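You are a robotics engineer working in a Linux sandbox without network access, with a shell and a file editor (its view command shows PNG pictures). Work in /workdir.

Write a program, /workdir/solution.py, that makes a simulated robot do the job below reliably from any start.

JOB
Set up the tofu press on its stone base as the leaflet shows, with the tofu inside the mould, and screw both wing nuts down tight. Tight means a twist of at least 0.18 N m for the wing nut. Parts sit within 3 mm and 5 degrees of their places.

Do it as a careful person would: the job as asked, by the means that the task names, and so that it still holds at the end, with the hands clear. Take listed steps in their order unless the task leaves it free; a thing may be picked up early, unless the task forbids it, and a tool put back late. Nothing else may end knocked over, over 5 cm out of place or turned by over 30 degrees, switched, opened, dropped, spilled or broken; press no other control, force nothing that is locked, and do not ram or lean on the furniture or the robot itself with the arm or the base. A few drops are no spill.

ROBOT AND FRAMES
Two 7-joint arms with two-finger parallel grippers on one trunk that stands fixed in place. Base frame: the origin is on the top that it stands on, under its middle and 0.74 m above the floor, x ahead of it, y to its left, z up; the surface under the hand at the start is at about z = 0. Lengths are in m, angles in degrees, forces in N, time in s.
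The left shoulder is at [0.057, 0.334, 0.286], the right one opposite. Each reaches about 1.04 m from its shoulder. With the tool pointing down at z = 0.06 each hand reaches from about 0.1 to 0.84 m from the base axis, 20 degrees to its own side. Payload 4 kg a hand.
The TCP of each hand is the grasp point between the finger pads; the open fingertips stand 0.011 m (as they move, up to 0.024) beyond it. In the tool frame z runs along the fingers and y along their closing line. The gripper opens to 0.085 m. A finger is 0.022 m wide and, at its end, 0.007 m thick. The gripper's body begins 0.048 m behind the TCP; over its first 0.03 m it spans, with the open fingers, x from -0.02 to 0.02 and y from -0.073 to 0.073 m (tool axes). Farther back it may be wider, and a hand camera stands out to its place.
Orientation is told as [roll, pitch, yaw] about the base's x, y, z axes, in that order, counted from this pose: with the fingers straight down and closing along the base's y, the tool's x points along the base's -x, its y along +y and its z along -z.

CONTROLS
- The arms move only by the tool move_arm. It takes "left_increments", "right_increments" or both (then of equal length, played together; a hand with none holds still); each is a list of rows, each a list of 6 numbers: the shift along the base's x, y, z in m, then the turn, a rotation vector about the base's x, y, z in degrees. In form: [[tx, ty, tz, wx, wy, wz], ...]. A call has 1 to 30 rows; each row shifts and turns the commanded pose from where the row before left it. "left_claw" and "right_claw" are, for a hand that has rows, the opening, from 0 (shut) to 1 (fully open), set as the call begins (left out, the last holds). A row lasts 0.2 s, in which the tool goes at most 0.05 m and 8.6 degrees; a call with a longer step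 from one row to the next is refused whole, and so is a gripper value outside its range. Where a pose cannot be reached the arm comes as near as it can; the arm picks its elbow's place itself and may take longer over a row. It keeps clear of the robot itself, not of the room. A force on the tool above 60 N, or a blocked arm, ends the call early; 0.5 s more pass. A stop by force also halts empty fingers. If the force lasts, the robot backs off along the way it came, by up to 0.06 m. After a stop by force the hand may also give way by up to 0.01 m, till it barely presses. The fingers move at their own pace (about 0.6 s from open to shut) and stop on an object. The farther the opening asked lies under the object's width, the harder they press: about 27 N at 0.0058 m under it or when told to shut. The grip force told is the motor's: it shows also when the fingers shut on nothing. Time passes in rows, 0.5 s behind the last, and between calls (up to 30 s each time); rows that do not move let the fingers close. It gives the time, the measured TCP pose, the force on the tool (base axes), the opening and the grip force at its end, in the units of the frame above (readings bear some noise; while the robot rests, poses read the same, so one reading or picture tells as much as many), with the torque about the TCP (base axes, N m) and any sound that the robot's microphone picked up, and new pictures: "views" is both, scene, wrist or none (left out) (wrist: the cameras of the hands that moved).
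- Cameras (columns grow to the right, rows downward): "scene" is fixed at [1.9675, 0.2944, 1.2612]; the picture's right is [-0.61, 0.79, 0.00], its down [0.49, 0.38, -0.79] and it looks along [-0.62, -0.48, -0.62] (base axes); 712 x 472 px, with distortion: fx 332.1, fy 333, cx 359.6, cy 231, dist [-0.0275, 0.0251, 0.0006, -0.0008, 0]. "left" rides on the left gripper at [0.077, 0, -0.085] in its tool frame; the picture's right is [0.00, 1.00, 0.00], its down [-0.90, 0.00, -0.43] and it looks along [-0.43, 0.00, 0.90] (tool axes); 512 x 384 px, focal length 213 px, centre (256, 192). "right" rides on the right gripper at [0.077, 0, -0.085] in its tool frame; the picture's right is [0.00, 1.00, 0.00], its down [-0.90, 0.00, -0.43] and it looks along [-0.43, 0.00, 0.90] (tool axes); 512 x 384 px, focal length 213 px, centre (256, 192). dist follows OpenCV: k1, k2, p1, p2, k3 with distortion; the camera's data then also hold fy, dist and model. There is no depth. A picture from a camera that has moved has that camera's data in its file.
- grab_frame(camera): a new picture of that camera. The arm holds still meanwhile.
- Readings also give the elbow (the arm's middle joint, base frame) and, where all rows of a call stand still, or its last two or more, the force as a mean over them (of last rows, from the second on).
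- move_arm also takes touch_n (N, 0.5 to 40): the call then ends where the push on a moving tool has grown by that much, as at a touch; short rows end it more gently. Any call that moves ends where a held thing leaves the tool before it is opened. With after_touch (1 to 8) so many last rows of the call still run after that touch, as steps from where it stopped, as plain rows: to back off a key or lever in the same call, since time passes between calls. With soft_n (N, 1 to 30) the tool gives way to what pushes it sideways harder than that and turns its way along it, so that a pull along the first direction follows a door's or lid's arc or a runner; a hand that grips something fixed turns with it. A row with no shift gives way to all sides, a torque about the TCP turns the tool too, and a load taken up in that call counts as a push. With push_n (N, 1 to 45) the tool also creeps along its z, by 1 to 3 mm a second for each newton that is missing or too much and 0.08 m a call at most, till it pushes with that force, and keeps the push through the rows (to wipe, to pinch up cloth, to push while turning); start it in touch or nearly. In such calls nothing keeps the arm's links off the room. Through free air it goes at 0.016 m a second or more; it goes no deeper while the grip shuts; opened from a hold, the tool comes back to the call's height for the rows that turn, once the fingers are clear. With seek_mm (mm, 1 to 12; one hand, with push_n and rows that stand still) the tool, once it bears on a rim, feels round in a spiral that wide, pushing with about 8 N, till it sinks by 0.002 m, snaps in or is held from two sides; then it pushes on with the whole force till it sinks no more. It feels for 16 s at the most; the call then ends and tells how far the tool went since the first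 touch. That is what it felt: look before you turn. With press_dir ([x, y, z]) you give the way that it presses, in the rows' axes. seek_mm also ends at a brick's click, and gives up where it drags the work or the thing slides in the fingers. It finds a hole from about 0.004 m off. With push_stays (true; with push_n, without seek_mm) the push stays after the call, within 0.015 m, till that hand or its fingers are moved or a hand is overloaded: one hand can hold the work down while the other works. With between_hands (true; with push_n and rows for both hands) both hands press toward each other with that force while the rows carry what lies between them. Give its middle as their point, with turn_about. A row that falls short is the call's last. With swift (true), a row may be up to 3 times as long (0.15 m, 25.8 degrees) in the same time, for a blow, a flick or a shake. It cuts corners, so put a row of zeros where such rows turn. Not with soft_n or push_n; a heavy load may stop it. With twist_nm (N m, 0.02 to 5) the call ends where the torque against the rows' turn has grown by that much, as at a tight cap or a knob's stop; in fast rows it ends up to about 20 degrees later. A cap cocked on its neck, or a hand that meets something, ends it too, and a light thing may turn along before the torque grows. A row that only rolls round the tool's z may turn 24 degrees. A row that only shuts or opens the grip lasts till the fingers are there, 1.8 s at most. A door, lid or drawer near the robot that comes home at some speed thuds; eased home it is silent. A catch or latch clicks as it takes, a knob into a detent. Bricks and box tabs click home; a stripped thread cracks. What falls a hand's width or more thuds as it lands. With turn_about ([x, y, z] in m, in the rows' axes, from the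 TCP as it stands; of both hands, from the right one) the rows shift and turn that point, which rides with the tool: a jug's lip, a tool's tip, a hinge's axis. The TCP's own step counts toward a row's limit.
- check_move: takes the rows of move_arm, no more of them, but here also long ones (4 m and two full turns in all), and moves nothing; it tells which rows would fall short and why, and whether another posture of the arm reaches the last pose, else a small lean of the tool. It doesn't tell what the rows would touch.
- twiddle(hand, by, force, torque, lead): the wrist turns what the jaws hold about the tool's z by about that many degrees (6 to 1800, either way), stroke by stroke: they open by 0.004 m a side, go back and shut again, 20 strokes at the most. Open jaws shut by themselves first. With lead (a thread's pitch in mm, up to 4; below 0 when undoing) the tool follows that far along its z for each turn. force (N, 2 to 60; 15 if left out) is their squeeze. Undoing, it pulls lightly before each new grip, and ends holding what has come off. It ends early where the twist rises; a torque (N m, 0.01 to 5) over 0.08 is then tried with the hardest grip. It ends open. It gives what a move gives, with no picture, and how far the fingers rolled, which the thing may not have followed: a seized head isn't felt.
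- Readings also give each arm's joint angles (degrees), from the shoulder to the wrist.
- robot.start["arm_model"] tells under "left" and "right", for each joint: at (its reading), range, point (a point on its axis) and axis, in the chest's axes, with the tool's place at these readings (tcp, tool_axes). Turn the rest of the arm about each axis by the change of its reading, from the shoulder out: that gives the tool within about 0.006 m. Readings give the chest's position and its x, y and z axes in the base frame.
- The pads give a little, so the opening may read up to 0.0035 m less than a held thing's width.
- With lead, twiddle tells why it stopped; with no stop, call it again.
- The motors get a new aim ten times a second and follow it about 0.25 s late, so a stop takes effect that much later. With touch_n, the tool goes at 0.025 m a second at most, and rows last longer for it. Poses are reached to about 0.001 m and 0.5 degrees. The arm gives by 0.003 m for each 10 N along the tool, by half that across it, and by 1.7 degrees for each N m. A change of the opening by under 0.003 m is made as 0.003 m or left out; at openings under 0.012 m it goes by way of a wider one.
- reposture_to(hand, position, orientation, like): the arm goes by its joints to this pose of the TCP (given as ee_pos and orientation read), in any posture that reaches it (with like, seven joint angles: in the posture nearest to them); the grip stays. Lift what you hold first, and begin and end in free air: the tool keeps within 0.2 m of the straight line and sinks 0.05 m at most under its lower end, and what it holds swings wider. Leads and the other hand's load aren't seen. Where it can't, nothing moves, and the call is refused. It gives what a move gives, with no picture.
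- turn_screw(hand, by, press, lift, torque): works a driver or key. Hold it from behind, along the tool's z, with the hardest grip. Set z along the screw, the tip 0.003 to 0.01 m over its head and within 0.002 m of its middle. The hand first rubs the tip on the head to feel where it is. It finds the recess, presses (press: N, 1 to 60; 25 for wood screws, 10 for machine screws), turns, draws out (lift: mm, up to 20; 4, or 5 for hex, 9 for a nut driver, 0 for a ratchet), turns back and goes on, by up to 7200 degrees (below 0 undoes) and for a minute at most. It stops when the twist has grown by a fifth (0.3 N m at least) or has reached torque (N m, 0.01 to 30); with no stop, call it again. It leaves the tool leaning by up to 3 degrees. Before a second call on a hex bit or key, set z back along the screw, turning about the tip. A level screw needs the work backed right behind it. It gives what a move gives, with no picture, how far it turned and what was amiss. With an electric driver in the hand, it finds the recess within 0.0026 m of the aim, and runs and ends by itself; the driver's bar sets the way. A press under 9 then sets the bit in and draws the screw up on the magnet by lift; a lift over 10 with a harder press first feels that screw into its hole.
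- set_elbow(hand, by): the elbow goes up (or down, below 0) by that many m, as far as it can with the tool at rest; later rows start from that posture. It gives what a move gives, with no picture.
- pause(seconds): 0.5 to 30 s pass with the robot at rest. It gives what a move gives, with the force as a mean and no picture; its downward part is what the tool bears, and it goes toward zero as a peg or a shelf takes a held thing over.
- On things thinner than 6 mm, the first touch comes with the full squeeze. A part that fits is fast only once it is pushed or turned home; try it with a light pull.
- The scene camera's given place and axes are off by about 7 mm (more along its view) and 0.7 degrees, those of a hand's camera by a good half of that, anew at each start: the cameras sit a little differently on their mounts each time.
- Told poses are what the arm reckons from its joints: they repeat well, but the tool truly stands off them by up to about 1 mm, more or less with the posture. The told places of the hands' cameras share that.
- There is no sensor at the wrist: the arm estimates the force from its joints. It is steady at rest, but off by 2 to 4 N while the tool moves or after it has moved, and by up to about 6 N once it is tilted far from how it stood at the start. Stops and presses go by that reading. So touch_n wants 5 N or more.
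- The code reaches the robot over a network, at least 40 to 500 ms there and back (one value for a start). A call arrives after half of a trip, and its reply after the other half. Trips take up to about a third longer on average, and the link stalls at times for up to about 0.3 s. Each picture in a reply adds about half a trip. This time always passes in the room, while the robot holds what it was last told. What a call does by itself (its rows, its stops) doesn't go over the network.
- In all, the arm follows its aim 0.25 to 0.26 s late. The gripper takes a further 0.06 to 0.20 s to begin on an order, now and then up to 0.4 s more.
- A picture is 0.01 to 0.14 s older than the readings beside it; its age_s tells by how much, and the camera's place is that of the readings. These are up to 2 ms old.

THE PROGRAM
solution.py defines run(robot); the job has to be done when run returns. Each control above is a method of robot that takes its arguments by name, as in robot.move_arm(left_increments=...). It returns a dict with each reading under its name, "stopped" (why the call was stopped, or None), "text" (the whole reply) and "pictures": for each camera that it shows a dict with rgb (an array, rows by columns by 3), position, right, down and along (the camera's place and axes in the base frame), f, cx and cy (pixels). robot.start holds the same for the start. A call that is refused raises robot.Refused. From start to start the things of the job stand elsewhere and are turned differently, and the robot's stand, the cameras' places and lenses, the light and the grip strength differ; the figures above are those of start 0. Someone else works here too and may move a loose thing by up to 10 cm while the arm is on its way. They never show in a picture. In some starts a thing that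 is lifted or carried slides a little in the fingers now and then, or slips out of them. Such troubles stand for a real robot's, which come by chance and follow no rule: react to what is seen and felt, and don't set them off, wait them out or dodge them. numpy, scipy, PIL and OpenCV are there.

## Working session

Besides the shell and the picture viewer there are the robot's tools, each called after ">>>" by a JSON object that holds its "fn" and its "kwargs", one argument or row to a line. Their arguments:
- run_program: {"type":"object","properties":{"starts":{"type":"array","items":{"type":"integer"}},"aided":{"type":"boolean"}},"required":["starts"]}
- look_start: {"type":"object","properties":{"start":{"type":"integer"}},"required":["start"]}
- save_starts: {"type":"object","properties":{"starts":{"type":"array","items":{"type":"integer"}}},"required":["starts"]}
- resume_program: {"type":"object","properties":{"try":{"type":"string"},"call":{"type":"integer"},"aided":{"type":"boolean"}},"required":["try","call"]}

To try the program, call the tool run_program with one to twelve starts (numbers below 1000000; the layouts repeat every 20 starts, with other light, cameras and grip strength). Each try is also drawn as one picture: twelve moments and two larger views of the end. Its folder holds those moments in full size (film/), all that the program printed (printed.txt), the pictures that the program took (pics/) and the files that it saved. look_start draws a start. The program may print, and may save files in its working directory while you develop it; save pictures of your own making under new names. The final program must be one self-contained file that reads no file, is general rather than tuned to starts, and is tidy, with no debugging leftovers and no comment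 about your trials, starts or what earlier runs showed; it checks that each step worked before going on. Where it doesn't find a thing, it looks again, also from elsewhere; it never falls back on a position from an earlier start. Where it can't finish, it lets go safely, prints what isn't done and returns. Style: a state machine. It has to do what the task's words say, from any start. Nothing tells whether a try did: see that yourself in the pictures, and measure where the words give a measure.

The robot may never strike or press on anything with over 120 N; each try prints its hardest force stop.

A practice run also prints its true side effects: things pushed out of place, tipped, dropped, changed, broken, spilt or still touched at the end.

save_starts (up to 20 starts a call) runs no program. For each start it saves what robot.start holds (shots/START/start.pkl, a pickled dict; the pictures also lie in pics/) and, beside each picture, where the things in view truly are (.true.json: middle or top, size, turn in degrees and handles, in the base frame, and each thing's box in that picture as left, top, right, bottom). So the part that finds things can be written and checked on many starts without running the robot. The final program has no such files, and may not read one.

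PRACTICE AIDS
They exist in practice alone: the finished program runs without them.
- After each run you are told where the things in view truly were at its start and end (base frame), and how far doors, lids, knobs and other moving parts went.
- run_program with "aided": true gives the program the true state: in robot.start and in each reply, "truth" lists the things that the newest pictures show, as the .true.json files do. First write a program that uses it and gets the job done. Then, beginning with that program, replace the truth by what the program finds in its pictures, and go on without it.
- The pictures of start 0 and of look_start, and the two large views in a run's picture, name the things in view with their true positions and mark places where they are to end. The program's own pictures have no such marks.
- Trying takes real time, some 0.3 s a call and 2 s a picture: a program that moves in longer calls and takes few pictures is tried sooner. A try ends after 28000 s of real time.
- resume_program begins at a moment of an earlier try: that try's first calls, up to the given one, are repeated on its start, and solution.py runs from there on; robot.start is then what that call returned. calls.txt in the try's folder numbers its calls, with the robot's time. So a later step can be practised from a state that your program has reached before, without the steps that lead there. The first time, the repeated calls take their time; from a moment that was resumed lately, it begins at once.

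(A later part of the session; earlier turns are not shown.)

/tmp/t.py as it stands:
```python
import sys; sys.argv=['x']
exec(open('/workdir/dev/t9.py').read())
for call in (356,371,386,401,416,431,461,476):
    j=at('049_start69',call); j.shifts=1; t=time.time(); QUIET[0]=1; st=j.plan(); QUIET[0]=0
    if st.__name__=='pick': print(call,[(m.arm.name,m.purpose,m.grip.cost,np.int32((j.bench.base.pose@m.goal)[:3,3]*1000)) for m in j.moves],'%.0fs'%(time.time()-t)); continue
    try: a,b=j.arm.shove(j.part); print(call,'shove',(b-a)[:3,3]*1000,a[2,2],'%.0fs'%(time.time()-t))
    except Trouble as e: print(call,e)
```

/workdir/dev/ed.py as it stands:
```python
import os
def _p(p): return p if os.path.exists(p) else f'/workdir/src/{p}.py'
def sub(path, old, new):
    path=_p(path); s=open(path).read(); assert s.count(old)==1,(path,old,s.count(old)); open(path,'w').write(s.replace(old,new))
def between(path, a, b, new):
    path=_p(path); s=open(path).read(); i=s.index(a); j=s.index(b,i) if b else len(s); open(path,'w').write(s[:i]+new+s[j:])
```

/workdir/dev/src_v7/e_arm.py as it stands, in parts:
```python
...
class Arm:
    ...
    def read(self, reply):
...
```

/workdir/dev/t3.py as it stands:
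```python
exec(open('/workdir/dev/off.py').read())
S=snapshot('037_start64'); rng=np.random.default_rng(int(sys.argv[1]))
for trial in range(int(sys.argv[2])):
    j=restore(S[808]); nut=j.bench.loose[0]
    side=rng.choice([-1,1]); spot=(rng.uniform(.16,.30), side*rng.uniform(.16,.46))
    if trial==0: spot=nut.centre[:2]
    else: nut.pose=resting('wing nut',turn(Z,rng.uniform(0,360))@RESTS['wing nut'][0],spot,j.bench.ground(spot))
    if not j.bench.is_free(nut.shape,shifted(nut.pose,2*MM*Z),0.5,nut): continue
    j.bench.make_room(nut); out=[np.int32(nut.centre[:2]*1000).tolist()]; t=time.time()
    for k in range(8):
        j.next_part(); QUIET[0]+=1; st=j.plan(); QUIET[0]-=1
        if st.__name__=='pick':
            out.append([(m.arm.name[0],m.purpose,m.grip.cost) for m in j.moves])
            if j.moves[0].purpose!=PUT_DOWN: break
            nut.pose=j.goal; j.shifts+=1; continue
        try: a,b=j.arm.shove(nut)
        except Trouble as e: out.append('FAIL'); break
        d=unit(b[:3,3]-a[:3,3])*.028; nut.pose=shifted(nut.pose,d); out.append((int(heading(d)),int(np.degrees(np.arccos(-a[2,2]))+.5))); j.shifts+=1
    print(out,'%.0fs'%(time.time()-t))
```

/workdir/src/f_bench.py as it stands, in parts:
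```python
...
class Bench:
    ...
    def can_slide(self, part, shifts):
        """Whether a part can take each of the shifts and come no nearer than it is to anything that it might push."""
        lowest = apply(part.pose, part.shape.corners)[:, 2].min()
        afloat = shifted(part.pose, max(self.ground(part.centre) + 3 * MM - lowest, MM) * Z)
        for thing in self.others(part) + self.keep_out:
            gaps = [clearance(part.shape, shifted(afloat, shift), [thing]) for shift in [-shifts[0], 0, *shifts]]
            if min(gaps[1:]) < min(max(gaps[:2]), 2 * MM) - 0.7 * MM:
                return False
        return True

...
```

View /workdir/v/s.png

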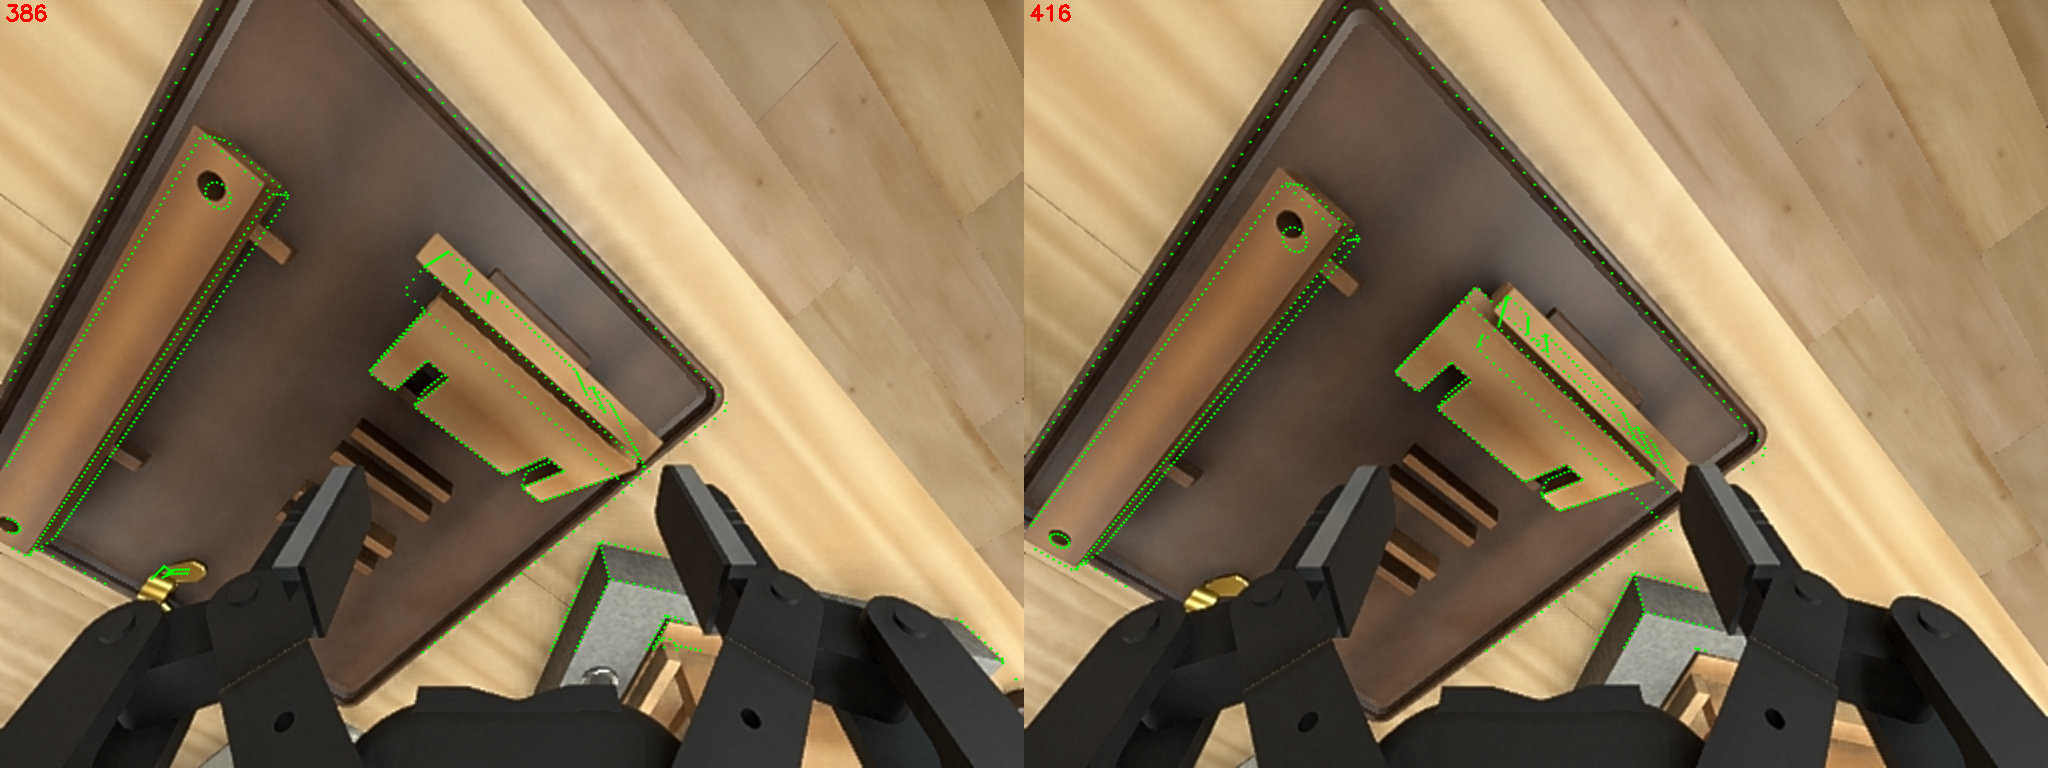

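```bash
cd /workdir; python - <<'E'
exec(open('/workdir/dev/ed.py').read())
sub('src/f_bench.py','[-shifts[0], 0, *shifts]','[-shifts[2], 0, *shifts]')
E
./build.sh dbg; python /tmp/t.py; python dev/t3.py 1 8; cp -r src dev/src_v8
```

```text
356 [('right', 'put down', np.float64(14.875), array([366, -53,   5], dtype=int32))] 3s
371 shove [ 6.73 25.11  0.  ] -1.0 3s
386 shove [  0. -48.   0.] -1.0 2s
401 shove [  6.73 -25.11   0.  ] -1.0 2s
416 shove [ 13.   -22.52   0.  ] -1.0000000000000002 2s
431 shove [ 12.42 -46.36   0.  ] -1.0 2s
461 [('left', 'put down', np.float64(15.875), array([333, 114,   5], dtype=int32))] 2s
476 shove [ 6.73 25.11  0.  ] -1.0 2s
[[292, 253], [('l', 'pass on', 2), ('r', 'fit', 0)]] 1s
[[217, -324], [('l', 'pass on', 2), ('r', 'fit', 0)]] 1s
[[265, 321], [('l', 'pass on', 2), ('r', 'fit', 0)]] 1s
[[202, -296], [('l', 'pass on', 6), ('r', 'fit', 0)]] 1s
[[216, 221], (29, 40), (15, 40), [('r', 'pass on', 6), ('l', 'fit', 0)]] 4s
[[199, -305], [('l', 'pass on', 2), ('r', 'fit', 0)]] 1s
[[294, 377], [('l', 'pass on', 2), ('r', 'fit', 0)]] 1s
```

>>> {"fn": "run_program", "kwargs": {
  "starts": [60,69,72,63,74,77,78,71],
  "aided": true
}}

```text
start 60: the program ran to its end; ended at 1716 s after 1005 calls; force stops 0; side effects: none; picture: runs/053_start60/film.png
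truly, at the start (base frame, m): stone press base middle [0.471, 0.059, 0.076], turned -20.0 degrees; drain board middle [0.558, -0.219, 0.019], turned 88.0 degrees; block of tofu middle [0.444, -0.264, 0.023], turned 88.0 degrees; pressing board middle [0.363, -0.261, 0.024], turned 88.0 degrees; round pressure block middle [0.446, -0.144, 0.023], turned 88.0 degrees; press crossbar middle [0.474, 0.45, 0.02], turned -180.0 degrees; long mould board middle [0.489, 0.33, 0.035], turned 90.0 degrees; short mould board middle [0.589, 0.33, 0.035], turned 90.0 degrees; long mould board middle [0.439, 0.33, 0.035], turned 90.0 degrees; short mould board middle [0.539, 0.33, 0.035], turned 90.0 degrees; wing nut middle [0.378, -0.115, 0.014], turned 25.0 degrees; wing nut middle [0.342, 0.364, 0.014], turned -170.0 degrees; mould board tray middle [0.474, 0.365, 0.009], turned 90.0 degrees; tofu press leaflet middle [0.184, -0.015, 0.133], turned 93.0 degrees; tofu tray middle [0.478, -0.216, 0.007], turned 88.0 degrees; patchwork cloth middle [0.27, 0.633, 0.024], its own corners [[0.267, 0.645, 0.006], [0.3, 0.749, 0.006], [0.241, 0.596, 0.031], [0.301, 0.58, 0.014]], 15% lying open
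truly, at the end (base frame, m): stone press base middle [0.471, 0.059, 0.076], turned -20.0 degrees; drain board middle [0.472, 0.058, 0.036], turned -20.0 degrees; pressing board middle [0.473, 0.057, 0.093], turned 160.0 degrees; round pressure block middle [0.473, 0.057, 0.102], turned 76.0 degrees; press crossbar middle [0.471, 0.059, 0.127], turned 160.0 degrees; long mould board middle [0.46, 0.026, 0.06], turned 160.0 degrees; short mould board middle [0.419, 0.076, 0.06], turned 71.0 degrees; long mould board middle [0.482, 0.09, 0.06], turned 160.0 degrees; short mould board middle [0.523, 0.039, 0.06], turned 71.0 degrees; wing nut middle [0.569, 0.023, 0.146], turned 7.0 degrees; wing nut middle [0.374, 0.095, 0.146], turned 164.0 degrees; tofu tray middle [0.478, -0.216, 0.007], turned 88.0 degrees; mould board tray middle [0.474, 0.365, 0.009], turned 90.0 degrees; patchwork cloth middle [0.27, 0.633, 0.024], its own corners [[0.267, 0.645, 0.006], [0.3, 0.749, 0.006], [0.241, 0.596, 0.031], [0.301, 0.58, 0.014]], 15% lying open; flat bamboo basket middle [0.295, 0.645, 0.018], turned 90.0 degrees
1005 The press is set up and both nuts are tight.

start 69: the program ran to its end; ended at 1731 s after 1010 calls; force stops 0; side effects: none; picture: runs/053_start69/film.png
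truly, at the start (base frame, m): stone press base middle [0.522, 0.015, 0.076], turned -62.0 degrees; drain board middle [0.574, -0.282, 0.019], turned 91.0 degrees; block of tofu middle [0.463, -0.334, 0.023], turned 91.0 degrees; pressing board middle [0.376, -0.216, 0.024], turned -92.0 degrees; round pressure block middle [0.477, -0.214, 0.023], turned -2.0 degrees; press crossbar middle [0.45, 0.406, 0.02], turned -180.0 degrees; long mould board middle [0.49, 0.28, 0.035], turned 90.0 degrees; short mould board middle [0.59, 0.28, 0.035], turned 90.0 degrees; long mould board middle [0.44, 0.28, 0.035], turned 90.0 degrees; short mould board middle [0.54, 0.28, 0.035], turned 90.0 degrees; wing nut middle [0.272, -0.292, 0.009], turned 71.0 degrees; wing nut middle [0.34, 0.326, 0.014], turned 10.0 degrees; mould board tray middle [0.475, 0.315, 0.009], turned 90.0 degrees; tofu press leaflet middle [0.189, 0.014, 0.133], turned 88.0 degrees; tofu tray middle [0.494, -0.284, 0.007], turned 91.0 degrees
truly, at the end (base frame, m): stone press base middle [0.522, 0.015, 0.076], turned -62.0 degrees; drain board middle [0.522, 0.015, 0.036], turned 118.0 degrees; pressing board middle [0.523, 0.015, 0.092], turned -62.0 degrees; round pressure block middle [0.523, 0.016, 0.102], turned -26.0 degrees; press crossbar middle [0.522, 0.015, 0.127], turned 118.0 degrees; long mould board middle [0.553, 0.031, 0.06], turned 118.0 degrees; short mould board middle [0.549, -0.034, 0.06], turned 28.0 degrees; long mould board middle [0.492, -0.001, 0.06], turned 118.0 degrees; short mould board middle [0.497, 0.063, 0.06], turned 28.0 degrees; wing nut middle [0.473, 0.107, 0.146], turned 28.0 degrees; wing nut middle [0.571, -0.076, 0.146], turned -51.0 degrees; patchwork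 cloth middle [0.27, 0.583, 0.024], its own corners [[0.267, 0.595, 0.006], [0.3, 0.699, 0.006], [0.241, 0.546, 0.031], [0.302, 0.53, 0.014]], 15% lying open; flat bamboo basket middle [0.295, 0.595, 0.018], turned 90.0 degrees; mould board tray middle [0.475, 0.315, 0.009], turned 90.0 degrees; tofu tray middle [0.494, -0.284, 0.007], turned 91.0 degrees
511 block: the right hand did not reach its goal (stopped in row 10 (right hand): the held thing left the tool; the commanded pose is now the measured one)
1010 The press is set up and both nuts are tight.

start 72: the program ran to its end; ended at 2028 s after 1061 calls; force stops 0; side effects: none; picture: runs/053_start72/film.png
truly, at the start (base frame, m): stone press base middle [0.58, -0.03, 0.076], turned 38.0 degrees; drain board middle [0.61, -0.321, 0.019], turned 92.0 degrees; block of tofu middle [0.499, -0.374, 0.023], turned 92.0 degrees; pressing board middle [0.409, -0.346, 0.024], turned -94.0 degrees; round pressure block middle [0.493, -0.254, 0.023], turned 92.0 degrees; press crossbar middle [0.525, 0.35, 0.02], turned -180.0 degrees; long mould board middle [0.54, 0.23, 0.035], turned 90.0 degrees; short mould board middle [0.64, 0.23, 0.035], turned 90.0 degrees; long mould board middle [0.49, 0.23, 0.035], turned 90.0 degrees; short mould board middle [0.59, 0.23, 0.035], turned 90.0 degrees; wing nut middle [0.325, -0.33, 0.009], turned 67.0 degrees; wing nut middle [0.32, 0.262, 0.009], turned 139.0 degrees; tofu tray middle [0.53, -0.323, 0.007], turned 92.0 degrees; mould board tray middle [0.525, 0.265, 0.009], turned 90.0 degrees; tofu press leaflet middle [0.24, -0.03, 0.133], turned 90.0 degrees
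truly, at the end (base frame, m): stone press base middle [0.58, -0.03, 0.076], turned 37.0 degrees; drain board middle [0.58, -0.03, 0.036], turned 38.0 degrees; pressing board middle [0.58, -0.031, 0.093], turned -143.0 degrees; round pressure block middle [0.579, -0.031, 0.102], turned 63.0 degrees; press crossbar middle [0.581, -0.03, 0.127], turned -142.0 degrees; long mould board middle [0.601, -0.058, 0.06], turned 37.0 degrees; short mould board middle [0.537, -0.065, 0.06], turned 127.0 degrees; long mould board middle [0.56, -0.004, 0.06], turned 37.0 degrees; short mould board middle [0.624, 0.002, 0.06], turned 127.0 degrees; wing nut middle [0.663, 0.033, 0.146], turned 91.0 degrees; wing nut middle [0.498, -0.093, 0.146], turned 86.0 degrees; patchwork cloth middle [0.32, 0.533, 0.024], its own corners [[0.317, 0.545, 0.006], [0.35, 0.649, 0.006], [0.291, 0.497, 0.031], [0.352, 0.48, 0.014]], 15% lying open; flat bamboo basket middle [0.345, 0.545, 0.018], turned 90.0 degrees; tofu tray middle [0.53, -0.323, 0.007], turned 92.0 degrees; mould board tray middle [0.525, 0.265, 0.009], turned 90.0 degrees
816 wing nut: it is not where it was seen
1061 The press is set up and both nuts are tight.

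start 63: the program ran to its end; ended at 1806 s after 1018 calls; force stops 0; side effects: none; picture: runs/053_start63/film.png
truly, at the start (base frame, m): stone press base middle [0.524, 0.03, 0.076], turned 96.0 degrees; drain board middle [0.606, -0.285, 0.019], turned 87.0 degrees; block of tofu middle [0.491, -0.329, 0.023], turned 87.0 degrees; pressing board middle [0.411, -0.325, 0.024], turned 87.0 degrees; round pressure block middle [0.502, -0.188, 0.023], turned -48.0 degrees; press crossbar middle [0.525, 0.4, 0.02], turned -180.0 degrees; long mould board middle [0.54, 0.28, 0.035], turned 90.0 degrees; short mould board middle [0.64, 0.28, 0.035], turned 90.0 degrees; long mould board middle [0.49, 0.28, 0.035], turned 90.0 degrees; short mould board middle [0.59, 0.28, 0.035], turned 90.0 degrees; wing nut middle [0.427, -0.223, 0.014], turned -101.0 degrees; wing nut middle [0.416, 0.238, 0.014], turned 10.0 degrees; tofu press leaflet middle [0.24, 0.02, 0.133], turned 90.0 degrees; tofu tray middle [0.526, -0.281, 0.007], turned 87.0 degrees; mould board tray middle [0.525, 0.315, 0.009], turned 90.0 degrees
truly, at the end (base frame, m): stone press base middle [0.524, 0.03, 0.076], turned 96.0 degrees; drain board middle [0.524, 0.03, 0.036], turned 96.0 degrees; pressing board middle [0.524, 0.029, 0.093], turned 96.0 degrees; round pressure block middle [0.524, 0.029, 0.102], turned -76.0 degrees; press crossbar middle [0.523, 0.029, 0.127], turned 96.0 degrees; long mould board middle [0.49, 0.025, 0.06], turned 96.0 degrees; short mould board middle [0.518, 0.083, 0.06], turned -174.0 degrees; long mould board middle [0.557, 0.033, 0.06], turned 96.0 degrees; short mould board middle [0.53, -0.026, 0.06], turned -174.0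 degrees; wing nut middle [0.512, 0.133, 0.146], turned -154.0 degrees; wing nut middle [0.535, -0.074, 0.146], turned -41.0 degrees; patchwork cloth middle [0.321, 0.583, 0.024], its own corners [[0.318, 0.595, 0.006], [0.35, 0.699, 0.006], [0.291, 0.546, 0.031], [0.352, 0.53, 0.014]], 15% lying open; flat bamboo basket middle [0.345, 0.595, 0.018], turned 90.0 degrees; mould board tray middle [0.525, 0.315, 0.009], turned 90.0 degrees; tofu tray middle [0.526, -0.281, 0.007], turned 87.0 degrees
180 long board: it slipped out of the fingers
491 pressing board: the right hand did not reach its goal (stopped in row 10 (right hand): the held thing left the tool; the commanded pose is now the measured one)
1018 The press is set up and both nuts are tight.

start 74: the program ran to its end; ended at 1596 s after 977 calls; force stops 0; side effects: none; picture: runs/053_start74/film.png
truly, at the start (base frame, m): stone press base middle [0.56, -0.064, 0.076], turned -25.0 degrees; drain board middle [0.624, -0.367, 0.019], turned 89.0 degrees; block of tofu middle [0.511, -0.415, 0.023], turned 89.0 degrees; pressing board middle [0.335, -0.372, 0.019], turned -119.0 degrees; round pressure block middle [0.516, -0.262, 0.023], turned -99.0 degrees; press crossbar middle [0.525, 0.3, 0.02], turned -180.0 degrees; long mould board middle [0.54, 0.18, 0.035], turned 90.0 degrees; short mould board middle [0.64, 0.18, 0.035], turned 90.0 degrees; long mould board middle [0.49, 0.18, 0.035], turned 90.0 degrees; short mould board middle [0.59, 0.18, 0.035], turned 90.0 degrees; wing nut middle [0.451, -0.328, 0.014], turned 103.0 degrees; wing nut middle [0.441, 0.238, 0.014], turned 6.0 degrees; tofu press leaflet middle [0.234, -0.07, 0.133], turned 94.0 degrees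; mould board tray middle [0.525, 0.215, 0.009], turned 90.0 degrees; tofu tray middle [0.544, -0.365, 0.007], turned 89.0 degrees; patchwork cloth middle [0.32, 0.483, 0.024], its own corners [[0.317, 0.495, 0.006], [0.35, 0.599, 0.006], [0.291, 0.447, 0.031], [0.352, 0.43, 0.014]], 15% lying open
truly, at the end (base frame, m): stone press base middle [0.561, -0.065, 0.076], turned -25.0 degrees; drain board middle [0.561, -0.065, 0.036], turned 155.0 degrees; pressing board middle [0.561, -0.065, 0.093], turned 155.0 degrees; round pressure block middle [0.561, -0.065, 0.102], turned -117.0 degrees; press crossbar middle [0.561, -0.066, 0.127], turned 155.0 degrees; long mould board middle [0.576, -0.035, 0.06], turned 155.0 degrees; short mould board middle [0.512, -0.043, 0.06], turned 65.0 degrees; long mould board middle [0.547, -0.097, 0.06], turned 155.0 degrees; short mould board middle [0.612, -0.089, 0.06], turned 66.0 degrees; wing nut middle [0.466, -0.021, 0.146], turned 53.0 degrees; wing nut middle [0.655, -0.109, 0.146], turned -18.0 degrees; tofu tray middle [0.544, -0.365, 0.007], turned 89.0 degrees; patchwork cloth middle [0.32, 0.483, 0.024], its own corners [[0.317, 0.495, 0.006], [0.35, 0.599, 0.006], [0.291, 0.447, 0.031], [0.352, 0.43, 0.014]], 15% lying open; flat bamboo basket middle [0.345, 0.495, 0.018], turned 90.0 degrees
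977 The press is set up and both nuts are tight.

start 77: the program ran to its end; ended at 1997 s after 1000 calls; force stops 0; side effects: none; picture: runs/053_start77/film.png
truly, at the start (base frame, m): stone press base middle [0.566, 0.017, 0.076], turned 56.0 degrees; drain board middle [0.611, -0.284, 0.019], turned 91.0 degrees; block of tofu middle [0.5, -0.336, 0.023], turned 91.0 degrees; pressing board middle [0.419, -0.337, 0.024], turned 91.0 degrees; round pressure block middle [0.495, -0.216, 0.023], turned 91.0 degrees; press crossbar middle [0.525, 0.4, 0.02], turned -180.0 degrees; long mould board middle [0.54, 0.28, 0.035], turned 90.0 degrees; short mould board middle [0.64, 0.28, 0.035], turned 90.0 degrees; long mould board middle [0.49, 0.28, 0.035], turned 90.0 degrees; short mould board middle [0.59, 0.28, 0.035], turned 90.0 degrees; wing nut middle [0.417, -0.217, 0.017], turned 91.0 degrees; wing nut middle [0.398, 0.206, 0.014], turned 132.0 degrees; tofu press leaflet middle [0.242, 0.03, 0.133], turned 88.0 degrees; tofu tray middle [0.531, -0.285, 0.007], turned 91.0 degrees; mould board tray middle [0.525, 0.315, 0.009], turned 90.0 degrees
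truly, at the end (base frame, m): stone press base middle [0.566, 0.017, 0.076], turned 55.0 degrees; drain board middle [0.567, 0.017, 0.036], turned 56.0 degrees; block of tofu middle [0.567, 0.018, 0.056], turned 56.0 degrees; pressing board middle [0.567, 0.017, 0.093], turned 56.0 degrees; round pressure block middle [0.567, 0.017, 0.102], turned 92.0 degrees; press crossbar middle [0.567, 0.017, 0.127], turned -125.0 degrees; long mould board middle [0.595, -0.003, 0.06], turned 55.0 degrees; short mould board middle [0.536, -0.029, 0.06], turned 145.0 degrees; long mould board middle [0.539, 0.036, 0.06], turned 55.0 degrees; short mould board middle [0.598, 0.061, 0.06], turned 145.0 degrees; wing nut middle [0.625, 0.103, 0.146], turned 50.0 degrees; wing nut middle [0.507, -0.068, 0.146], turned -4.0 degrees; patchwork cloth middle [0.32, 0.583, 0.024], its own corners [[0.317, 0.595, 0.006], [0.35, 0.699, 0.006], [0.291, 0.547, 0.031], [0.352, 0.53, 0.014]], 15% lying open; flat bamboo basket middle [0.345, 0.595, 0.018], turned 90.0 degrees; mould board tray middle [0.525, 0.315, 0.009], turned 90.0 degrees; tofu tray middle [0.531, -0.285, 0.007], turned 91.0 degrees
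1000 The press is set up and both nuts are tight.

start 78: the program ran to its end; ended at 1584 s after 943 calls; force stops 0; side effects: none; picture: runs/053_start78/film.png
truly, at the start (base frame, m): stone press base middle [0.527, 0.053, 0.076], turned -8.0 degrees; drain board middle [0.629, -0.284, 0.019], turned 91.0 degrees; block of tofu middle [0.517, -0.335, 0.023], turned 91.0 degrees; pressing board middle [0.436, -0.337, 0.024], turned 91.0 degrees; round pressure block middle [0.301, -0.37, 0.018], turned -34.0 degrees; press crossbar middle [0.525, 0.4, 0.02], turned -180.0 degrees; long mould board middle [0.54, 0.28, 0.035], turned 90.0 degrees; short mould board middle [0.64, 0.28, 0.035], turned 90.0 degrees; long mould board middle [0.49, 0.28, 0.035], turned 90.0 degrees; short mould board middle [0.59, 0.28, 0.035], turned 90.0 degrees; wing nut middle [0.449, -0.194, 0.014], turned -87.0 degrees; wing nut middle [0.391, 0.251, 0.014], turned -123.0 degrees; mould board tray middle [0.525, 0.315, 0.009], turned 90.0 degrees; tofu press leaflet middle [0.244, 0.039, 0.133], turned 91.0 degrees; tofu tray middle [0.549, -0.285, 0.007], turned 91.0 degrees; patchwork cloth middle [0.32, 0.583, 0.024], its own corners [[0.317, 0.595, 0.006], [0.35, 0.699, 0.006], [0.291, 0.547, 0.031], [0.352, 0.53, 0.014]], 15% lying open
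truly, at the end (base frame, m): stone press base middle [0.527, 0.053, 0.076], turned -8.0 degrees; drain board middle [0.528, 0.052, 0.036], turned -8.0 degrees; pressing board middle [0.528, 0.052, 0.093], turned 173.0 degrees; round pressure block middle [0.528, 0.051, 0.102], turned -44.0 degrees; press crossbar middle [0.528, 0.053, 0.127], turned 173.0 degrees; long mould board middle [0.532, 0.085, 0.06], turned 173.0 degrees; short mould board middle [0.473, 0.058, 0.06], turned 82.0 degrees; long mould board middle [0.523, 0.018, 0.06], turned 173.0 degrees; short mould board middle [0.582, 0.045, 0.06], turned 82.0 degrees; wing nut middle [0.63, 0.038, 0.146], turned -122.0 degrees; wing nut middle [0.424, 0.067, 0.146], turned -141.0 degrees; patchwork cloth middle [0.32, 0.583, 0.024], its own corners [[0.317, 0.595, 0.006], [0.35, 0.699, 0.006], [0.291, 0.547, 0.031], [0.352, 0.53, 0.014]], 15% lying open; flat bamboo basket middle [0.345, 0.595, 0.018], turned 90.0 degrees; mould board tray middle [0.525, 0.315, 0.009], turned 90.0 degrees; tofu tray middle [0.549, -0.285, 0.007], turned 91.0 degrees
943 The press is set up and both nuts are tight.

start 71: the program ran to its end; ended at 1672 s after 978 calls; force stops 0; side effects: none; picture: runs/053_start71/film.png
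truly, at the start (base frame, m): stone press base middle [0.501, 0.067, 0.076], turned -145.0 degrees; drain board middle [0.584, -0.218, 0.019], turned 90.0 degrees; block of tofu middle [0.472, -0.268, 0.023], turned 90.0 degrees; pressing board middle [0.391, -0.268, 0.024], turned 90.0 degrees; round pressure block middle [0.49, -0.175, 0.023], turned 2.0 degrees; press crossbar middle [0.475, 0.45, 0.02], turned -180.0 degrees; long mould board middle [0.49, 0.33, 0.035], turned 90.0 degrees; short mould board middle [0.59, 0.33, 0.035], turned 90.0 degrees; long mould board middle [0.44, 0.33, 0.035], turned 90.0 degrees; short mould board middle [0.54, 0.33, 0.035], turned 90.0 degrees; wing nut middle [0.361, -0.146, 0.014], turned -175.0 degrees; wing nut middle [0.342, 0.308, 0.014], turned -135.0 degrees; tofu press leaflet middle [0.189, -0.041, 0.133], turned 93.0 degrees; mould board tray middle [0.475, 0.365, 0.009], turned 90.0 degrees; tofu tray middle [0.504, -0.218, 0.007], turned 90.0 degrees
truly, at the end (base frame, m): stone press base middle [0.501, 0.067, 0.076], turned -146.0 degrees; drain board middle [0.501, 0.067, 0.036], turned 35.0 degrees; pressing board middle [0.502, 0.066, 0.093], turned 34.0 degrees; round pressure block middle [0.502, 0.066, 0.102], turned -27.0 degrees; press crossbar middle [0.501, 0.067, 0.127], turned -145.0 degrees; long mould board middle [0.52, 0.039, 0.06], turned 35.0 degrees; short mould board middle [0.546, 0.097, 0.06], turned 125.0 degrees; long mould board middle [0.482, 0.095, 0.06], turned 35.0 degrees; short mould board middle [0.455, 0.035, 0.06], turned 125.0 degrees; wing nut middle [0.587, 0.126, 0.146], turned 154.0 degrees; wing nut middle [0.415, 0.008, 0.146], turned -142.0 degrees;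 mould board tray middle [0.475, 0.365, 0.009], turned 90.0 degrees; patchwork cloth middle [0.271, 0.633, 0.024], its own corners [[0.268, 0.645, 0.006], [0.3, 0.749, 0.006], [0.241, 0.596, 0.031], [0.302, 0.58, 0.014]], 15% lying open; flat bamboo basket middle [0.295, 0.645, 0.018], turned 90.0 degrees; tofu tray middle [0.504, -0.218, 0.007], turned 90.0 degrees
978 The press is set up and both nuts are tight.
```

```bash
cd /workdir; cat s; ./s 053 | cut -c1-220
```

```text
#!/bin/bash
# ./s RUN : one-line summaries of troubles per start
for d in $(ls -d /workdir/runs/$1_* | sort -V); do echo "== $(basename $d) $(grep -ac INSPECT $d/notes.txt) insp, $(grep -ac check: $d/notes.txt) chk, $(grep -ac UNTANGLE $d/notes.txt) unt, $(grep -ac RISE $d/notes.txt) rise, $(grep -ac ' slides ' $d/notes.txt) slid, $(grep -ac ' nudge ' $d/notes.txt) nudge, blocked: $(awk '/^ *[0-9]+ lower/{k=$3$4} /BLOCKED/{gsub(/[^a-z]/,"",k); printf "%s:%d ",substr(k,1,5),$3}' $d/notes.txt) $(grep -a -c 'finish' $d/notes.txt) fin"; grep -aE "PRINT|SOUND|DROPPED|Error" $d/notes.txt | sed -E 's/ +/ /g; s/PRINT //' | cut -c1-${2:-110} | head -${3:-8}; grep -a -A22 Traceback $d/printed.txt | tail -3; done
== 053_start60 11 insp, 3 chk, 2 unt, 2 rise, 5 slid, 0 nudge, blocked:  1 fin
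1005 The press is set up and both nuts are tight.
== 053_start63 11 insp, 3 chk, 2 unt, 3 rise, 4 slid, 0 nudge, blocked: short:5  1 fin
 180 long board: it slipped out of the fingers
 491 SOUND heard: thud
 491 pressing board: the right hand did not reach its goal (stopped in row 10 (right hand): the held thing lef
1018 The press is set up and both nuts are tight.
== 053_start69 11 insp, 3 chk, 2 unt, 2 rise, 3 slid, 0 nudge, blocked:  1 fin
 511 SOUND heard: thud
 511 block: the right hand did not reach its goal (stopped in row 10 (right hand): the held thing left the too
1010 The press is set up and both nuts are tight.
== 053_start71 11 insp, 2 chk, 1 unt, 1 rise, 1 slid, 0 nudge, blocked: wingn:10 wingn:10  1 fin
 978 The press is set up and both nuts are tight.
== 053_start72 11 insp, 1 chk, 2 unt, 2 rise, 0 slid, 1 nudge, blocked:  1 fin
 816 wing nut: it is not where it was seen
1061 The press is set up and both nuts are tight.
== 053_start74 11 insp, 4 chk, 2 unt, 2 rise, 0 slid, 0 nudge, blocked:  1 fin
 977 The press is set up and both nuts are tight.
== 053_start77 11 insp, 0 chk, 1 unt, 1 rise, 0 slid, 1 nudge, blocked: wingn:9 wingn:9  1 fin
1000 The press is set up and both nuts are tight.
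== 053_start78 11 insp, 7 chk, 3 unt, 4 rise, 6 slid, 0 nudge, blocked:  1 fin
 943 The press is set up and both nuts are tight.
```

```bash
cd /workdir; cat src/c_vision.py src/d_search.py
```

```text
# ---------------------------------------------------------------- pictures and the edges in them

class View:
    """A picture from a hand's camera. error is the small twist by which the hand stood off its told pose."""

    def __init__(self, picture, arm):
        self.arm = arm
        self.hand_shape = hand_model(round(arm.opening))
        self.image = cv2.GaussianBlur(np.float32(picture["rgb"]) / 110, (0, 0), 0.6)
        self.focal = picture["f"]
        self.middle = np.array([picture["cx"], picture["cy"]]) - 0.5
        axes = Rotation.from_matrix(np.c_[picture["right"], picture["down"], picture["along"]]).as_matrix()
        self.told = pose(picture["position"], axes) @ inverse(CAMERA)
        self.error = np.zeros(6)

    @property
    def hand(self):
        return twisted(self.told, self.error)

    @property
    def camera(self):
        return self.hand @ self.arm.mount

    def project(self, points):
        local = apply(inverse(self.camera), points)
        local[:, 2] = np.maximum(local[:, 2], MM)
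        return local[:, :2] / local[:, 2:] * self.focal + self.middle, local

    def sample(self, pixels, interpolation=cv2.INTER_LINEAR):
        flat = np.float32(pixels).reshape(len(pixels), -1, 2)
        colours = cv2.remap(self.image, flat, None, interpolation, borderMode=cv2.BORDER_REPLICATE)
        return colours.reshape(*pixels.shape[:-1], 3)

    def in_sight(self, points, others):
        """Which points lie in the picture, hidden neither by the hand nor by the other things."""
        pixels, local = self.project(points)
        height, width = self.image.shape[:2]
        seen = (local[:, 2] > 0.02) & (pixels > 3).all(1) & (pixels < (width - 4, height - 4)).all(1)
        eye = self.camera[:3, 3]
        covers = [(self.hand_shape.solids[2:], self.hand, self.arm.outline_margin)]
        for solids, place, margin in covers + [(other.shape.solids, other.pose, -0.3 * MM) for other in others]:
            back = inverse(place)
            seen[seen] = ~blocked(solids, apply(back, eye), apply(back, points[seen]), margin)
        return seen

    def brass(self):
        """A copy of the view that shows nothing but how much each pixel looks like brass."""
        view = copy(self)
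        red, green, blue = cv2.split(np.log(np.float32(self.image / self.arm.grey) + 0.05))
        view.image = cv2.merge([np.clip(brassiness(red - green, green - blue), 0.1, 0.4)] * 3)
        return view

    def masked(self, things=(), floor=0.0):
        """The picture with a fourth layer: 0 where the hand shows, or what stands up above floor; 1 elsewhere."""
        mask = np.pad(np.ones(np.array(self.image.shape[:2]) - 2, np.float32), 1)
        pieces = [apply(self.hand, solid.corners) for solid in self.hand_shape.solids[2:]]
        pieces += [apply(thing.pose, solid.corners) for thing in things for solid in thing.shape.solids]
        for corners in pieces:
            pixels, local = self.project(corners)
            if local[:, 2].max() > 0.02 and corners[:, 2].max() > floor + 14 * MM:
                cv2.fillConvexPoly(mask, cv2.convexHull(np.int32(pixels.clip(-9000, 9000))), 0)
        return np.dstack([np.sqrt(self.image + 0.05), cv2.erode(mask, np.ones((4, 4)))])

    def facing_edges(self, shape, place):
        """Indices of the model's edge points that face the camera and that it does not hide itself."""
        eye = apply(inverse(place), self.camera[:3, 3])
        a, b = (((eye - shape.points) * face).sum(1) > 0 for face in (shape.face_a, shape.face_b))
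        facing = np.flatnonzero(np.where(shape.rounded, a != b, a | b))
        return facing[~blocked(shape.solids, eye, shape.points[facing], -0.1 * MM)]

    def visible_edges(self, thing, scene):
        facing = self.facing_edges(thing.shape, thing.pose)
        others = [other for other in scene if other is not thing]
        return facing[self.in_sight(apply(thing.pose, thing.shape.points[facing]), others)]

    def track(self, thing, chosen, reach):
        """Looks for the picture's edge up to reach pixels to either side of the chosen model points."""
        points = apply(thing.pose, thing.shape.points[chosen])
        pixels, local = self.project(points)
        along = unit(self.project(points + 0.1 * MM * thing.shape.tangents[chosen] @ thing.pose[:3, :3].T)[0] - pixels)
        across = along[:, ::-1] * (-1, 1)
        steps = np.arange(-reach - 1, reach + 1.01, 0.5)
        grid = (pixels[:, None, None] + steps[:, None, None] * across[:, None, None]
                + np.arange(-1.5, 2)[:, None] * along[:, None, None])
        patch = self.sample(grid, cv2.INTER_CUBIC)
        profile = patch.mean(2)
        slope = np.linalg.norm(profile[:, 2:] - profile[:, :-2], axis=2)
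        before, here, after = slope[:, :-2], slope[:, 1:-1], slope[:, 2:]
        steps = steps[2:-2]
        lengthwise = np.linalg.norm(patch[:, 2:-2, -1] - patch[:, 2:-2, 0], axis=2) / 3
        strength = (here > before) * (here >= after) * np.maximum(here - 1.5 * lengthwise, 0)
        merit = np.sqrt(strength) * np.exp(-(steps / reach) ** 2)
        best = np.arange(len(points)), merit.argmax(1)
        bend = np.minimum(before[best] - 2 * here[best] + after[best], -1e-6)
        offset = steps[best[1]] + np.clip((before[best] - after[best]) / bend, -1, 1) / 4
        gradient = np.c_[across, -(across * local[:, :2]).sum(1) / local[:, 2]] * self.focal / local[:, 2:]
        return Edges(points, pixels, along, offset, strength[best], gradient @ self.camera[:3, :3].T)


Edges = namedtuple("Edges", "points pixels along offset strength gradient")


def crowded(tracks):
    """Per track, the edge points that have a parallel neighbour too near to be told apart from it."""
    pixels, along = np.vstack([edges.pixels for edges in tracks]), np.vstack([edges.along for edges in tracks])
    a, b = cKDTree(pixels).query_pairs(4.5, output_type="ndarray").T
    apart = np.abs(((pixels[b] - pixels[a]) * along[a, ::-1] * (-1, 1)).sum(1))
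    close = (np.abs((along[a] * along[b]).sum(1)) > 0.95) & (apart > 0.5) & (apart < 2.6)
    marked = np.zeros(len(pixels), bool)
    marked[a[close]] = marked[b[close]] = True
    return np.split(marked, np.cumsum([len(edges.pixels) for edges in tracks])[:-1])


def support(views, thing, scene):
    """The share of a thing's visible edges that the pictures bear out. It is low if little of it can be seen."""
    hits, facing = [], 0
    for view in views:
        facing += len(view.facing_edges(thing.shape, thing.pose))
        chosen = view.visible_edges(thing, scene)
        if len(chosen):
            edges = view.track(thing, chosen, 3)
            hits += list(np.clip(edges.strength / 0.08, 0, 1) * np.exp(-edges.offset ** 4))
    return sum(hits) / max(len(hits), 0.5 * facing / len(views), 1)


def brassiness(redness, yellowness):
    return yellowness - 1.5 * redness


def tint(views, thing, scene):
    """A thing's redness, yellowness and brightness at points all over it, against the grey of the stone."""
    colours = [np.zeros((0, 3))]
    for view in views:
        points = apply(thing.pose, thing.shape.core)
        points = points[view.in_sight(points, [other for other in scene if other is not thing])]
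        if len(points):
            colours.append(view.sample(view.project(points)[0]) / view.arm.grey)
    red, green, blue = np.vstack(colours).T + 0.01
    return np.log(red / green), np.log(green / blue), green


# ---------------------------------------------------------------- fitting models to edges

# How far (mm, degrees) a view may stand off its told pose in a fit. A rigid view stays as it is.
RIGID, FIRM, LOOSE = (0.01, 0.001), (0.3, 0.03), (2.5, 0.5)


class Body:
    """Things that move as one in a fit. The first is expected at a pose, give or take mm and degrees in axes."""

    def __init__(self, things, mm, degrees, expected=None, axes=np.eye(3)):
        self.things = things
        self.expected = things[0].pose if expected is None else expected
        self.stiffness = stiffness(mm, degrees, axes)

    def move(self, twist):
        origin = pose(self.things[0].pose[:3, 3])
        change = twisted(origin, twist) @ inverse(origin)
        for thing in self.things:
            thing.pose = change @ thing.pose


def stiffness(mm, degrees, axes=np.eye(3)):
    spread = np.r_[np.ones(3) * mm * MM, np.radians(np.ones(3) * degrees)]
    turned = np.kron(np.eye(2), axes)
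    return turned @ np.diag(spread ** -2) @ turned.T


def fit(views, bodies, scene, reaches=(4, 3, 3, 2, 2), view_play=FIRM, calibrate=None):
    """Moves the bodies, the views' errors and, to calibrate it, an arm's camera mount till models and edges agree."""
    unknowns = [*bodies, *views, calibrate]
    slot = {id(unknown): np.arange(6) + 6 * number for number, unknown in enumerate(unknowns)}
    members = [(body, thing) for body in bodies for thing in body.things]
    for round_, reach in enumerate(reaches):
        if round_ in (0, len(reaches) // 2):
            chosen = {(view, thing): view.visible_edges(thing, scene) for view in views for _, thing in members}
        normal, pull = np.zeros((6 * len(unknowns),) * 2), np.zeros(6 * len(unknowns))

        def hold(unknown, spring, stretch):
            normal[np.ix_(slot[id(unknown)], slot[id(unknown)])] += spring
            pull[slot[id(unknown)]] += spring @ stretch

        for view, play in zip(views, np.broadcast_to(view_play, (len(views), 2))):
            shown = [(body, thing) for body, thing in members if len(chosen[view, thing])]
            tracks = [view.track(thing, chosen[view, thing], reach) for _, thing in shown]
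            for (body, _), edges, unclear in zip(shown, tracks, crowded(tracks) if tracks else []):
                weight = (np.minimum(edges.strength / 0.25, 1) ** 2 * np.where(unclear, 0.1, 1)
                          / (1 + (edges.offset / (0.35 * reach)) ** 2) ** 2)
                about = [np.c_[edges.gradient, np.cross(edges.points - origin[:3, 3], edges.gradient)]
                         for origin in (body.things[0].pose, view.hand, view.camera)]
                to_hand = np.kron(np.eye(2), view.hand[:3, :3]) * (view.arm is calibrate)
                jacobian = np.c_[about[0], -about[1], -about[2] @ to_hand]
                columns = np.r_[slot[id(body)], slot[id(view)], slot[id(calibrate)]]
                normal[np.ix_(columns, columns)] += jacobian.T @ (jacobian * weight[:, None])
                pull[columns] += jacobian.T @ (weight * edges.offset)
            hold(view, stiffness(*play), -view.error * (tuple(play) != RIGID))
        for body in bodies:
            hold(body, body.stiffness, twist_between(body.things[0].pose, body.expected))
        hold(calibrate, stiffness(5, 0.5), twist_between(calibrate.mount if calibrate else CAMERA, CAMERA))
        step = np.linalg.solve(normal, pull)
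        for body in bodies:
            body.move(step[slot[id(body)]])
        for view in views:
            view.error = view.error + step[slot[id(view)]]
        if calibrate:
            calibrate.mount = twisted(calibrate.mount, step[slot[id(calibrate)]])


# ---------------------------------------------------------------- searching pictures for a thing

def edge_directions(picture, blur=0.7):
    """Two maps of a picture's edges, by their doubled angles. The picture's fourth layer masks them."""
    dx, dy = (cv2.Sobel(picture, cv2.CV_32F, *order)[..., :3] / 8 for order in ((1, 0), (0, 1)))
    doubled = np.array([(dy * dy - dx * dx).sum(2), -2 * (dx * dy).sum(2)])
    size = np.hypot(*doubled) + 1e-9
    doubled *= picture[..., 3] / (np.sqrt(size) * (np.sqrt(size) + 0.06))
    return [cv2.GaussianBlur(layer, (0, 0), blur) - 0.7 * cv2.GaussianBlur(layer, (0, 0), 3) for layer in doubled]


class Plan:
    """A view redrawn from above on level planes around a spot, as maps of its edges."""

    def __init__(self, view, spot, half_cells, cell, image):
        self.view, self.spot, self.half_cells, self.cell, self.image = view, spot, half_cells, cell, image
        self.maps = {}

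    def picture(self, height):
        to_camera = inverse(self.view.camera)
        corner = np.r_[self.spot - self.half_cells * self.cell, height]
        lens = np.array([[self.view.focal, 0, self.view.middle[0]], [0, self.view.focal, self.view.middle[1]], Z])
        homography = lens @ np.c_[to_camera[:3, :2] * self.cell, apply(to_camera, corner)]
        return cv2.warpPerspective(self.image, homography, (2 * self.half_cells + 1,) * 2,
                                   flags=cv2.INTER_LINEAR | cv2.WARP_INVERSE_MAP, borderMode=cv2.BORDER_REPLICATE)

    def edges(self, height):
        if height not in self.maps:
            self.maps[height] = edge_directions(self.picture(height))
        return self.maps[height]


def search(views, shape, poses, reach, count=1, known=()):
    """Slides each of the poses by up to reach along x and y. Returns the count that fit the views' edges best."""
    spot = poses[0][:2, 3]
    finest = min(np.linalg.norm(view.camera[:3, 3] - poses[0][:3, 3]) / view.focal for view in views)
    cell = max(0.8 * finest, shape.radius / 55)
    slide = int(reach / cell)
    margin = int((2.2 * shape.radius + 0.02) / cell) if shape.radius < 0.05 else int(1.4 * shape.radius / cell)
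    floor = max(apply(place, shape.corners)[:, 2].min() for place in poses)
    plans = [Plan(view, spot, slide + margin, cell, view.masked(known, floor)) for view in views]
    best = np.full((2 * slide + 1,) * 2, -np.inf, np.float32)
    which = np.zeros(best.shape, int)
    for number, place in enumerate(poses):
        score = sum(slide_score(plan, shape, place, slide) for plan in plans)
        which[score > best] = number
        best = np.maximum(best, score)
    found = []
    for _ in range(count):
        row, column = np.unravel_index(best.argmax(), best.shape)
        found.append(shifted(poses[which[row, column]], np.array([column - slide, row - slide, 0]) * cell))
        cv2.circle(best, (int(column), int(row)), int(0.016 / cell), -1e6, -1)
    return found


def slide_score(plan, shape, place, slide):
    """How well the model's edges lie on the plan's edges, for each shift of up to slide cells."""
    eye = plan.view.camera[:3, 3]
    facing = plan.view.facing_edges(shape, place)
    facing = facing[np.abs(shape.tangents[facing] @ place[2, :3]) < 0.98]
    facing = facing[np.linspace(0, len(facing) - 1, min(len(facing), 120)).astype(int)]
    rays = apply(place, shape.points[facing]) - eye
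    tangents = shape.tangents[facing] @ place[:3, :3].T
    angles = 2 * np.arctan2(*(tangents - rays * (tangents[:, 2] / rays[:, 2])[:, None])[:, 1::-1].T)
    layer = np.clip(plan.cell * (eye[2] - place[2, 3]) / (slide * plan.cell + MM), 4 * MM, 0.05)
    heights = np.round((rays[:, 2] + eye[2]) / layer) * layer
    spots = eye[:2] + rays[:, :2] * ((heights - eye[2]) / rays[:, 2])[:, None]
    corners = np.round((spots - plan.spot) / plan.cell).astype(int) + plan.half_cells - slide
    size = 2 * slide + 1
    score = np.zeros((size, size), np.float32)
    for (column, row), height, angle in zip(corners, heights, angles):
        if 0 <= min(column, row) and max(column, row) <= 2 * (plan.half_cells - slide):
            for layer_map, share in zip(plan.edges(round(height, 4)), (np.cos(angle), np.sin(angle))):
                score = cv2.scaleAdd(layer_map[row:row + size, column:column + size], float(share), score)
    return score / max(len(facing), 1)


def settled(views, shape, place, known):
    """A rough pose, tipped, turned and lifted in ever smaller steps to where the shape fits the views best."""
    for share in (1, 0.5, 0.25):
        middle = pose(apply(place, shape.centre))
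        poses = [twisted(middle, share * np.r_[0, 0, 12 * MM * rise, np.radians((13, 13, 4)) * tips])
                 @ inverse(middle) @ place for rise, *tips in product((0, -1, 1), repeat=4)]
        place = search(views, shape, poses, 0.02, known=known)[0]
    return place


def edge_score(view, maps, shape, place, chosen, shifts):
    """How well the chosen edge points of a shape lie on the view's edges, summed up, for each of the shifts."""
    points = apply(place, shape.points[chosen])
    ahead = apply(place, shape.points[chosen] + 0.5 * MM * shape.tangents[chosen])
    angles = 2 * np.arctan2(*(view.project(ahead)[0] - view.project(points)[0]).T[::-1])
    pixels = np.float32(view.project((shifts[:, None] + points).reshape(-1, 3))[0]).reshape(len(shifts), -1, 2)
    return sum(cv2.remap(layer, pixels, None, cv2.INTER_LINEAR) @ share
               for layer, share in zip(maps, (np.cos(angles), np.sin(angles))))


def peaks(scores, count):
    """The flat indices of the highest local maxima in an array."""
    return np.argsort(np.where(scores == maximum_filter(scores, 3), -scores, np.inf), axis=None)[:count]


def likely_shifts(view, things, scene, rises=(0,), count=1):
    """The shifts of a few mm, level or with one of the rises, that bring the things' edges best onto the view's."""
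    steps = np.linspace(-7, 7, 21)
    shifts = np.array(list(product(steps, steps, rises))) * MM
    maps, scores = edge_directions(view.masked(), 1.0), np.zeros(len(shifts))
    for thing in things:
        chosen = view.visible_edges(thing, scene)[::2]
        for first in range(0, len(chosen), 50):
            scores += edge_score(view, maps, thing.shape, thing.pose, chosen[first:first + 50], shifts)
    scores = (scores + 1) / (1 + (shifts ** 2).sum(1) / 0.012 ** 2)
    return shifts[peaks(scores.reshape(len(steps), len(steps), -1), count)]


def align(view, things, scene):
    """Finds how far a view is off, by things whose places the other arm's camera has given."""
    fits = []
    for shift in likely_shifts(view, things, scene, range(-7, 8), 4):
        view.error = np.r_[-shift, 0, 0, 0]
        fit([view], [Body(things, *RIGID)], scene, (5, 4, 3, 3, 2), LOOSE)
        fits.append((sum(support([view], thing, scene) for thing in things), view.error))
    view.error = max(fits, key=lambda option: option[0])[1]


def lies_elsewhere(view, part, scene):
    """Whether a view from the hand that has shut on a part shows it farther along the pads than it should be."""
    shifts = np.outer(np.arange(-100, 101) * MM, unit(view.hand[:3, 0] * (1, 1, 0)))
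    facing = view.facing_edges(part.shape, part.pose)
    scores = edge_score(view, edge_directions(view.masked(), 1.0), part.shape, part.pose, facing, shifts)
    others, shares = [thing for thing in scene if thing is not part], []
    for shift in [np.zeros(3), *(shift for shift in shifts[peaks(scores, 4)] if np.linalg.norm(shift) > 0.014)]:
        trial = Thing(part.kind, shifted(part.pose, shift), part.shape)
        fit([view], [Body([trial], 1.5, 2)], others, (4, 3, 3, 2), RIGID)
        shares.append(support([view], trial, others))
    return max(shares) > max(shares[0] + 0.07, SEEN + 0.1)


def likely_slides(views, part, hand, scene, count=3):
    """The likeliest poses of a gripped part that may have slid along the pads and tipped about their closing line."""
    pads = hand @ pose(15 * MM * Z)
    xs, zs = np.arange(-8, 8.1), np.arange(-6, 13.1)
    shifts = np.array([(x, 0, z) for x in xs for z in zs]) * MM @ pads[:3, :3].T
    step = np.degrees(1.4 * MM / part.shape.radius)
    tips = [pads @ pose(rotation=turn(Y, step * steps)) @ inverse(pads) for steps in range(-12, 13)]
    scores = np.zeros((len(tips), len(shifts)))
    for view in views:
        maps = edge_directions(view.masked(), 1.0)
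        chosen = view.visible_edges(part, scene)
        chosen = chosen[::1 + len(chosen) // 200]
        for score, tip in zip(scores, tips if len(chosen) else []):
            score += edge_score(view, maps, part.shape, tip @ part.pose, chosen, shifts) / len(chosen)
    best = np.unravel_index(peaks(scores.reshape(len(tips), len(xs), len(zs)), count), scores.shape)
    return [pose(shifts[shift]) @ tips[tip] @ part.pose for tip, shift in zip(*best)]


def find_in_hand(views, part, hand, scene, rounds=4):
    """Fits a gripped part anew. Returns whether it has slid; any slide but a downward one needs clear proof."""
    fits = []
    for place in [part.pose] + likely_slides(views, part, hand, scene):
        part.pose = place
        fit(views, [Body([part], 1.2, (1.5, 3, 2), axes=hand[:3, :3])], scene, (3, 3, 2, 2), RIGID)
        merit = np.mean([support([view], part, scene) for view in views])
        if fits:
            trust, unslid = min(fits[0][0] / 0.55, 1) ** 2, fits[0][1]
            slide = (apply(part.pose @ inverse(unslid), hand[:3, 3]) - hand[:3, 3]) / MM
            merit -= trust * (0.06 + 0.04 * np.clip(np.linalg.norm(slide) + 1.2 * min(slide[2], 0), 0, 4))
        fits.append((merit, part.pose))
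    best = np.argmax([merit for merit, _ in fits])
    note("   slides", np.array([merit for merit, _ in fits])) if best else None
    part.pose = fits[best][1]
    if best and rounds > 1:
        find_in_hand(views, part, hand, scene, rounds - 1)
    return best > 0
```

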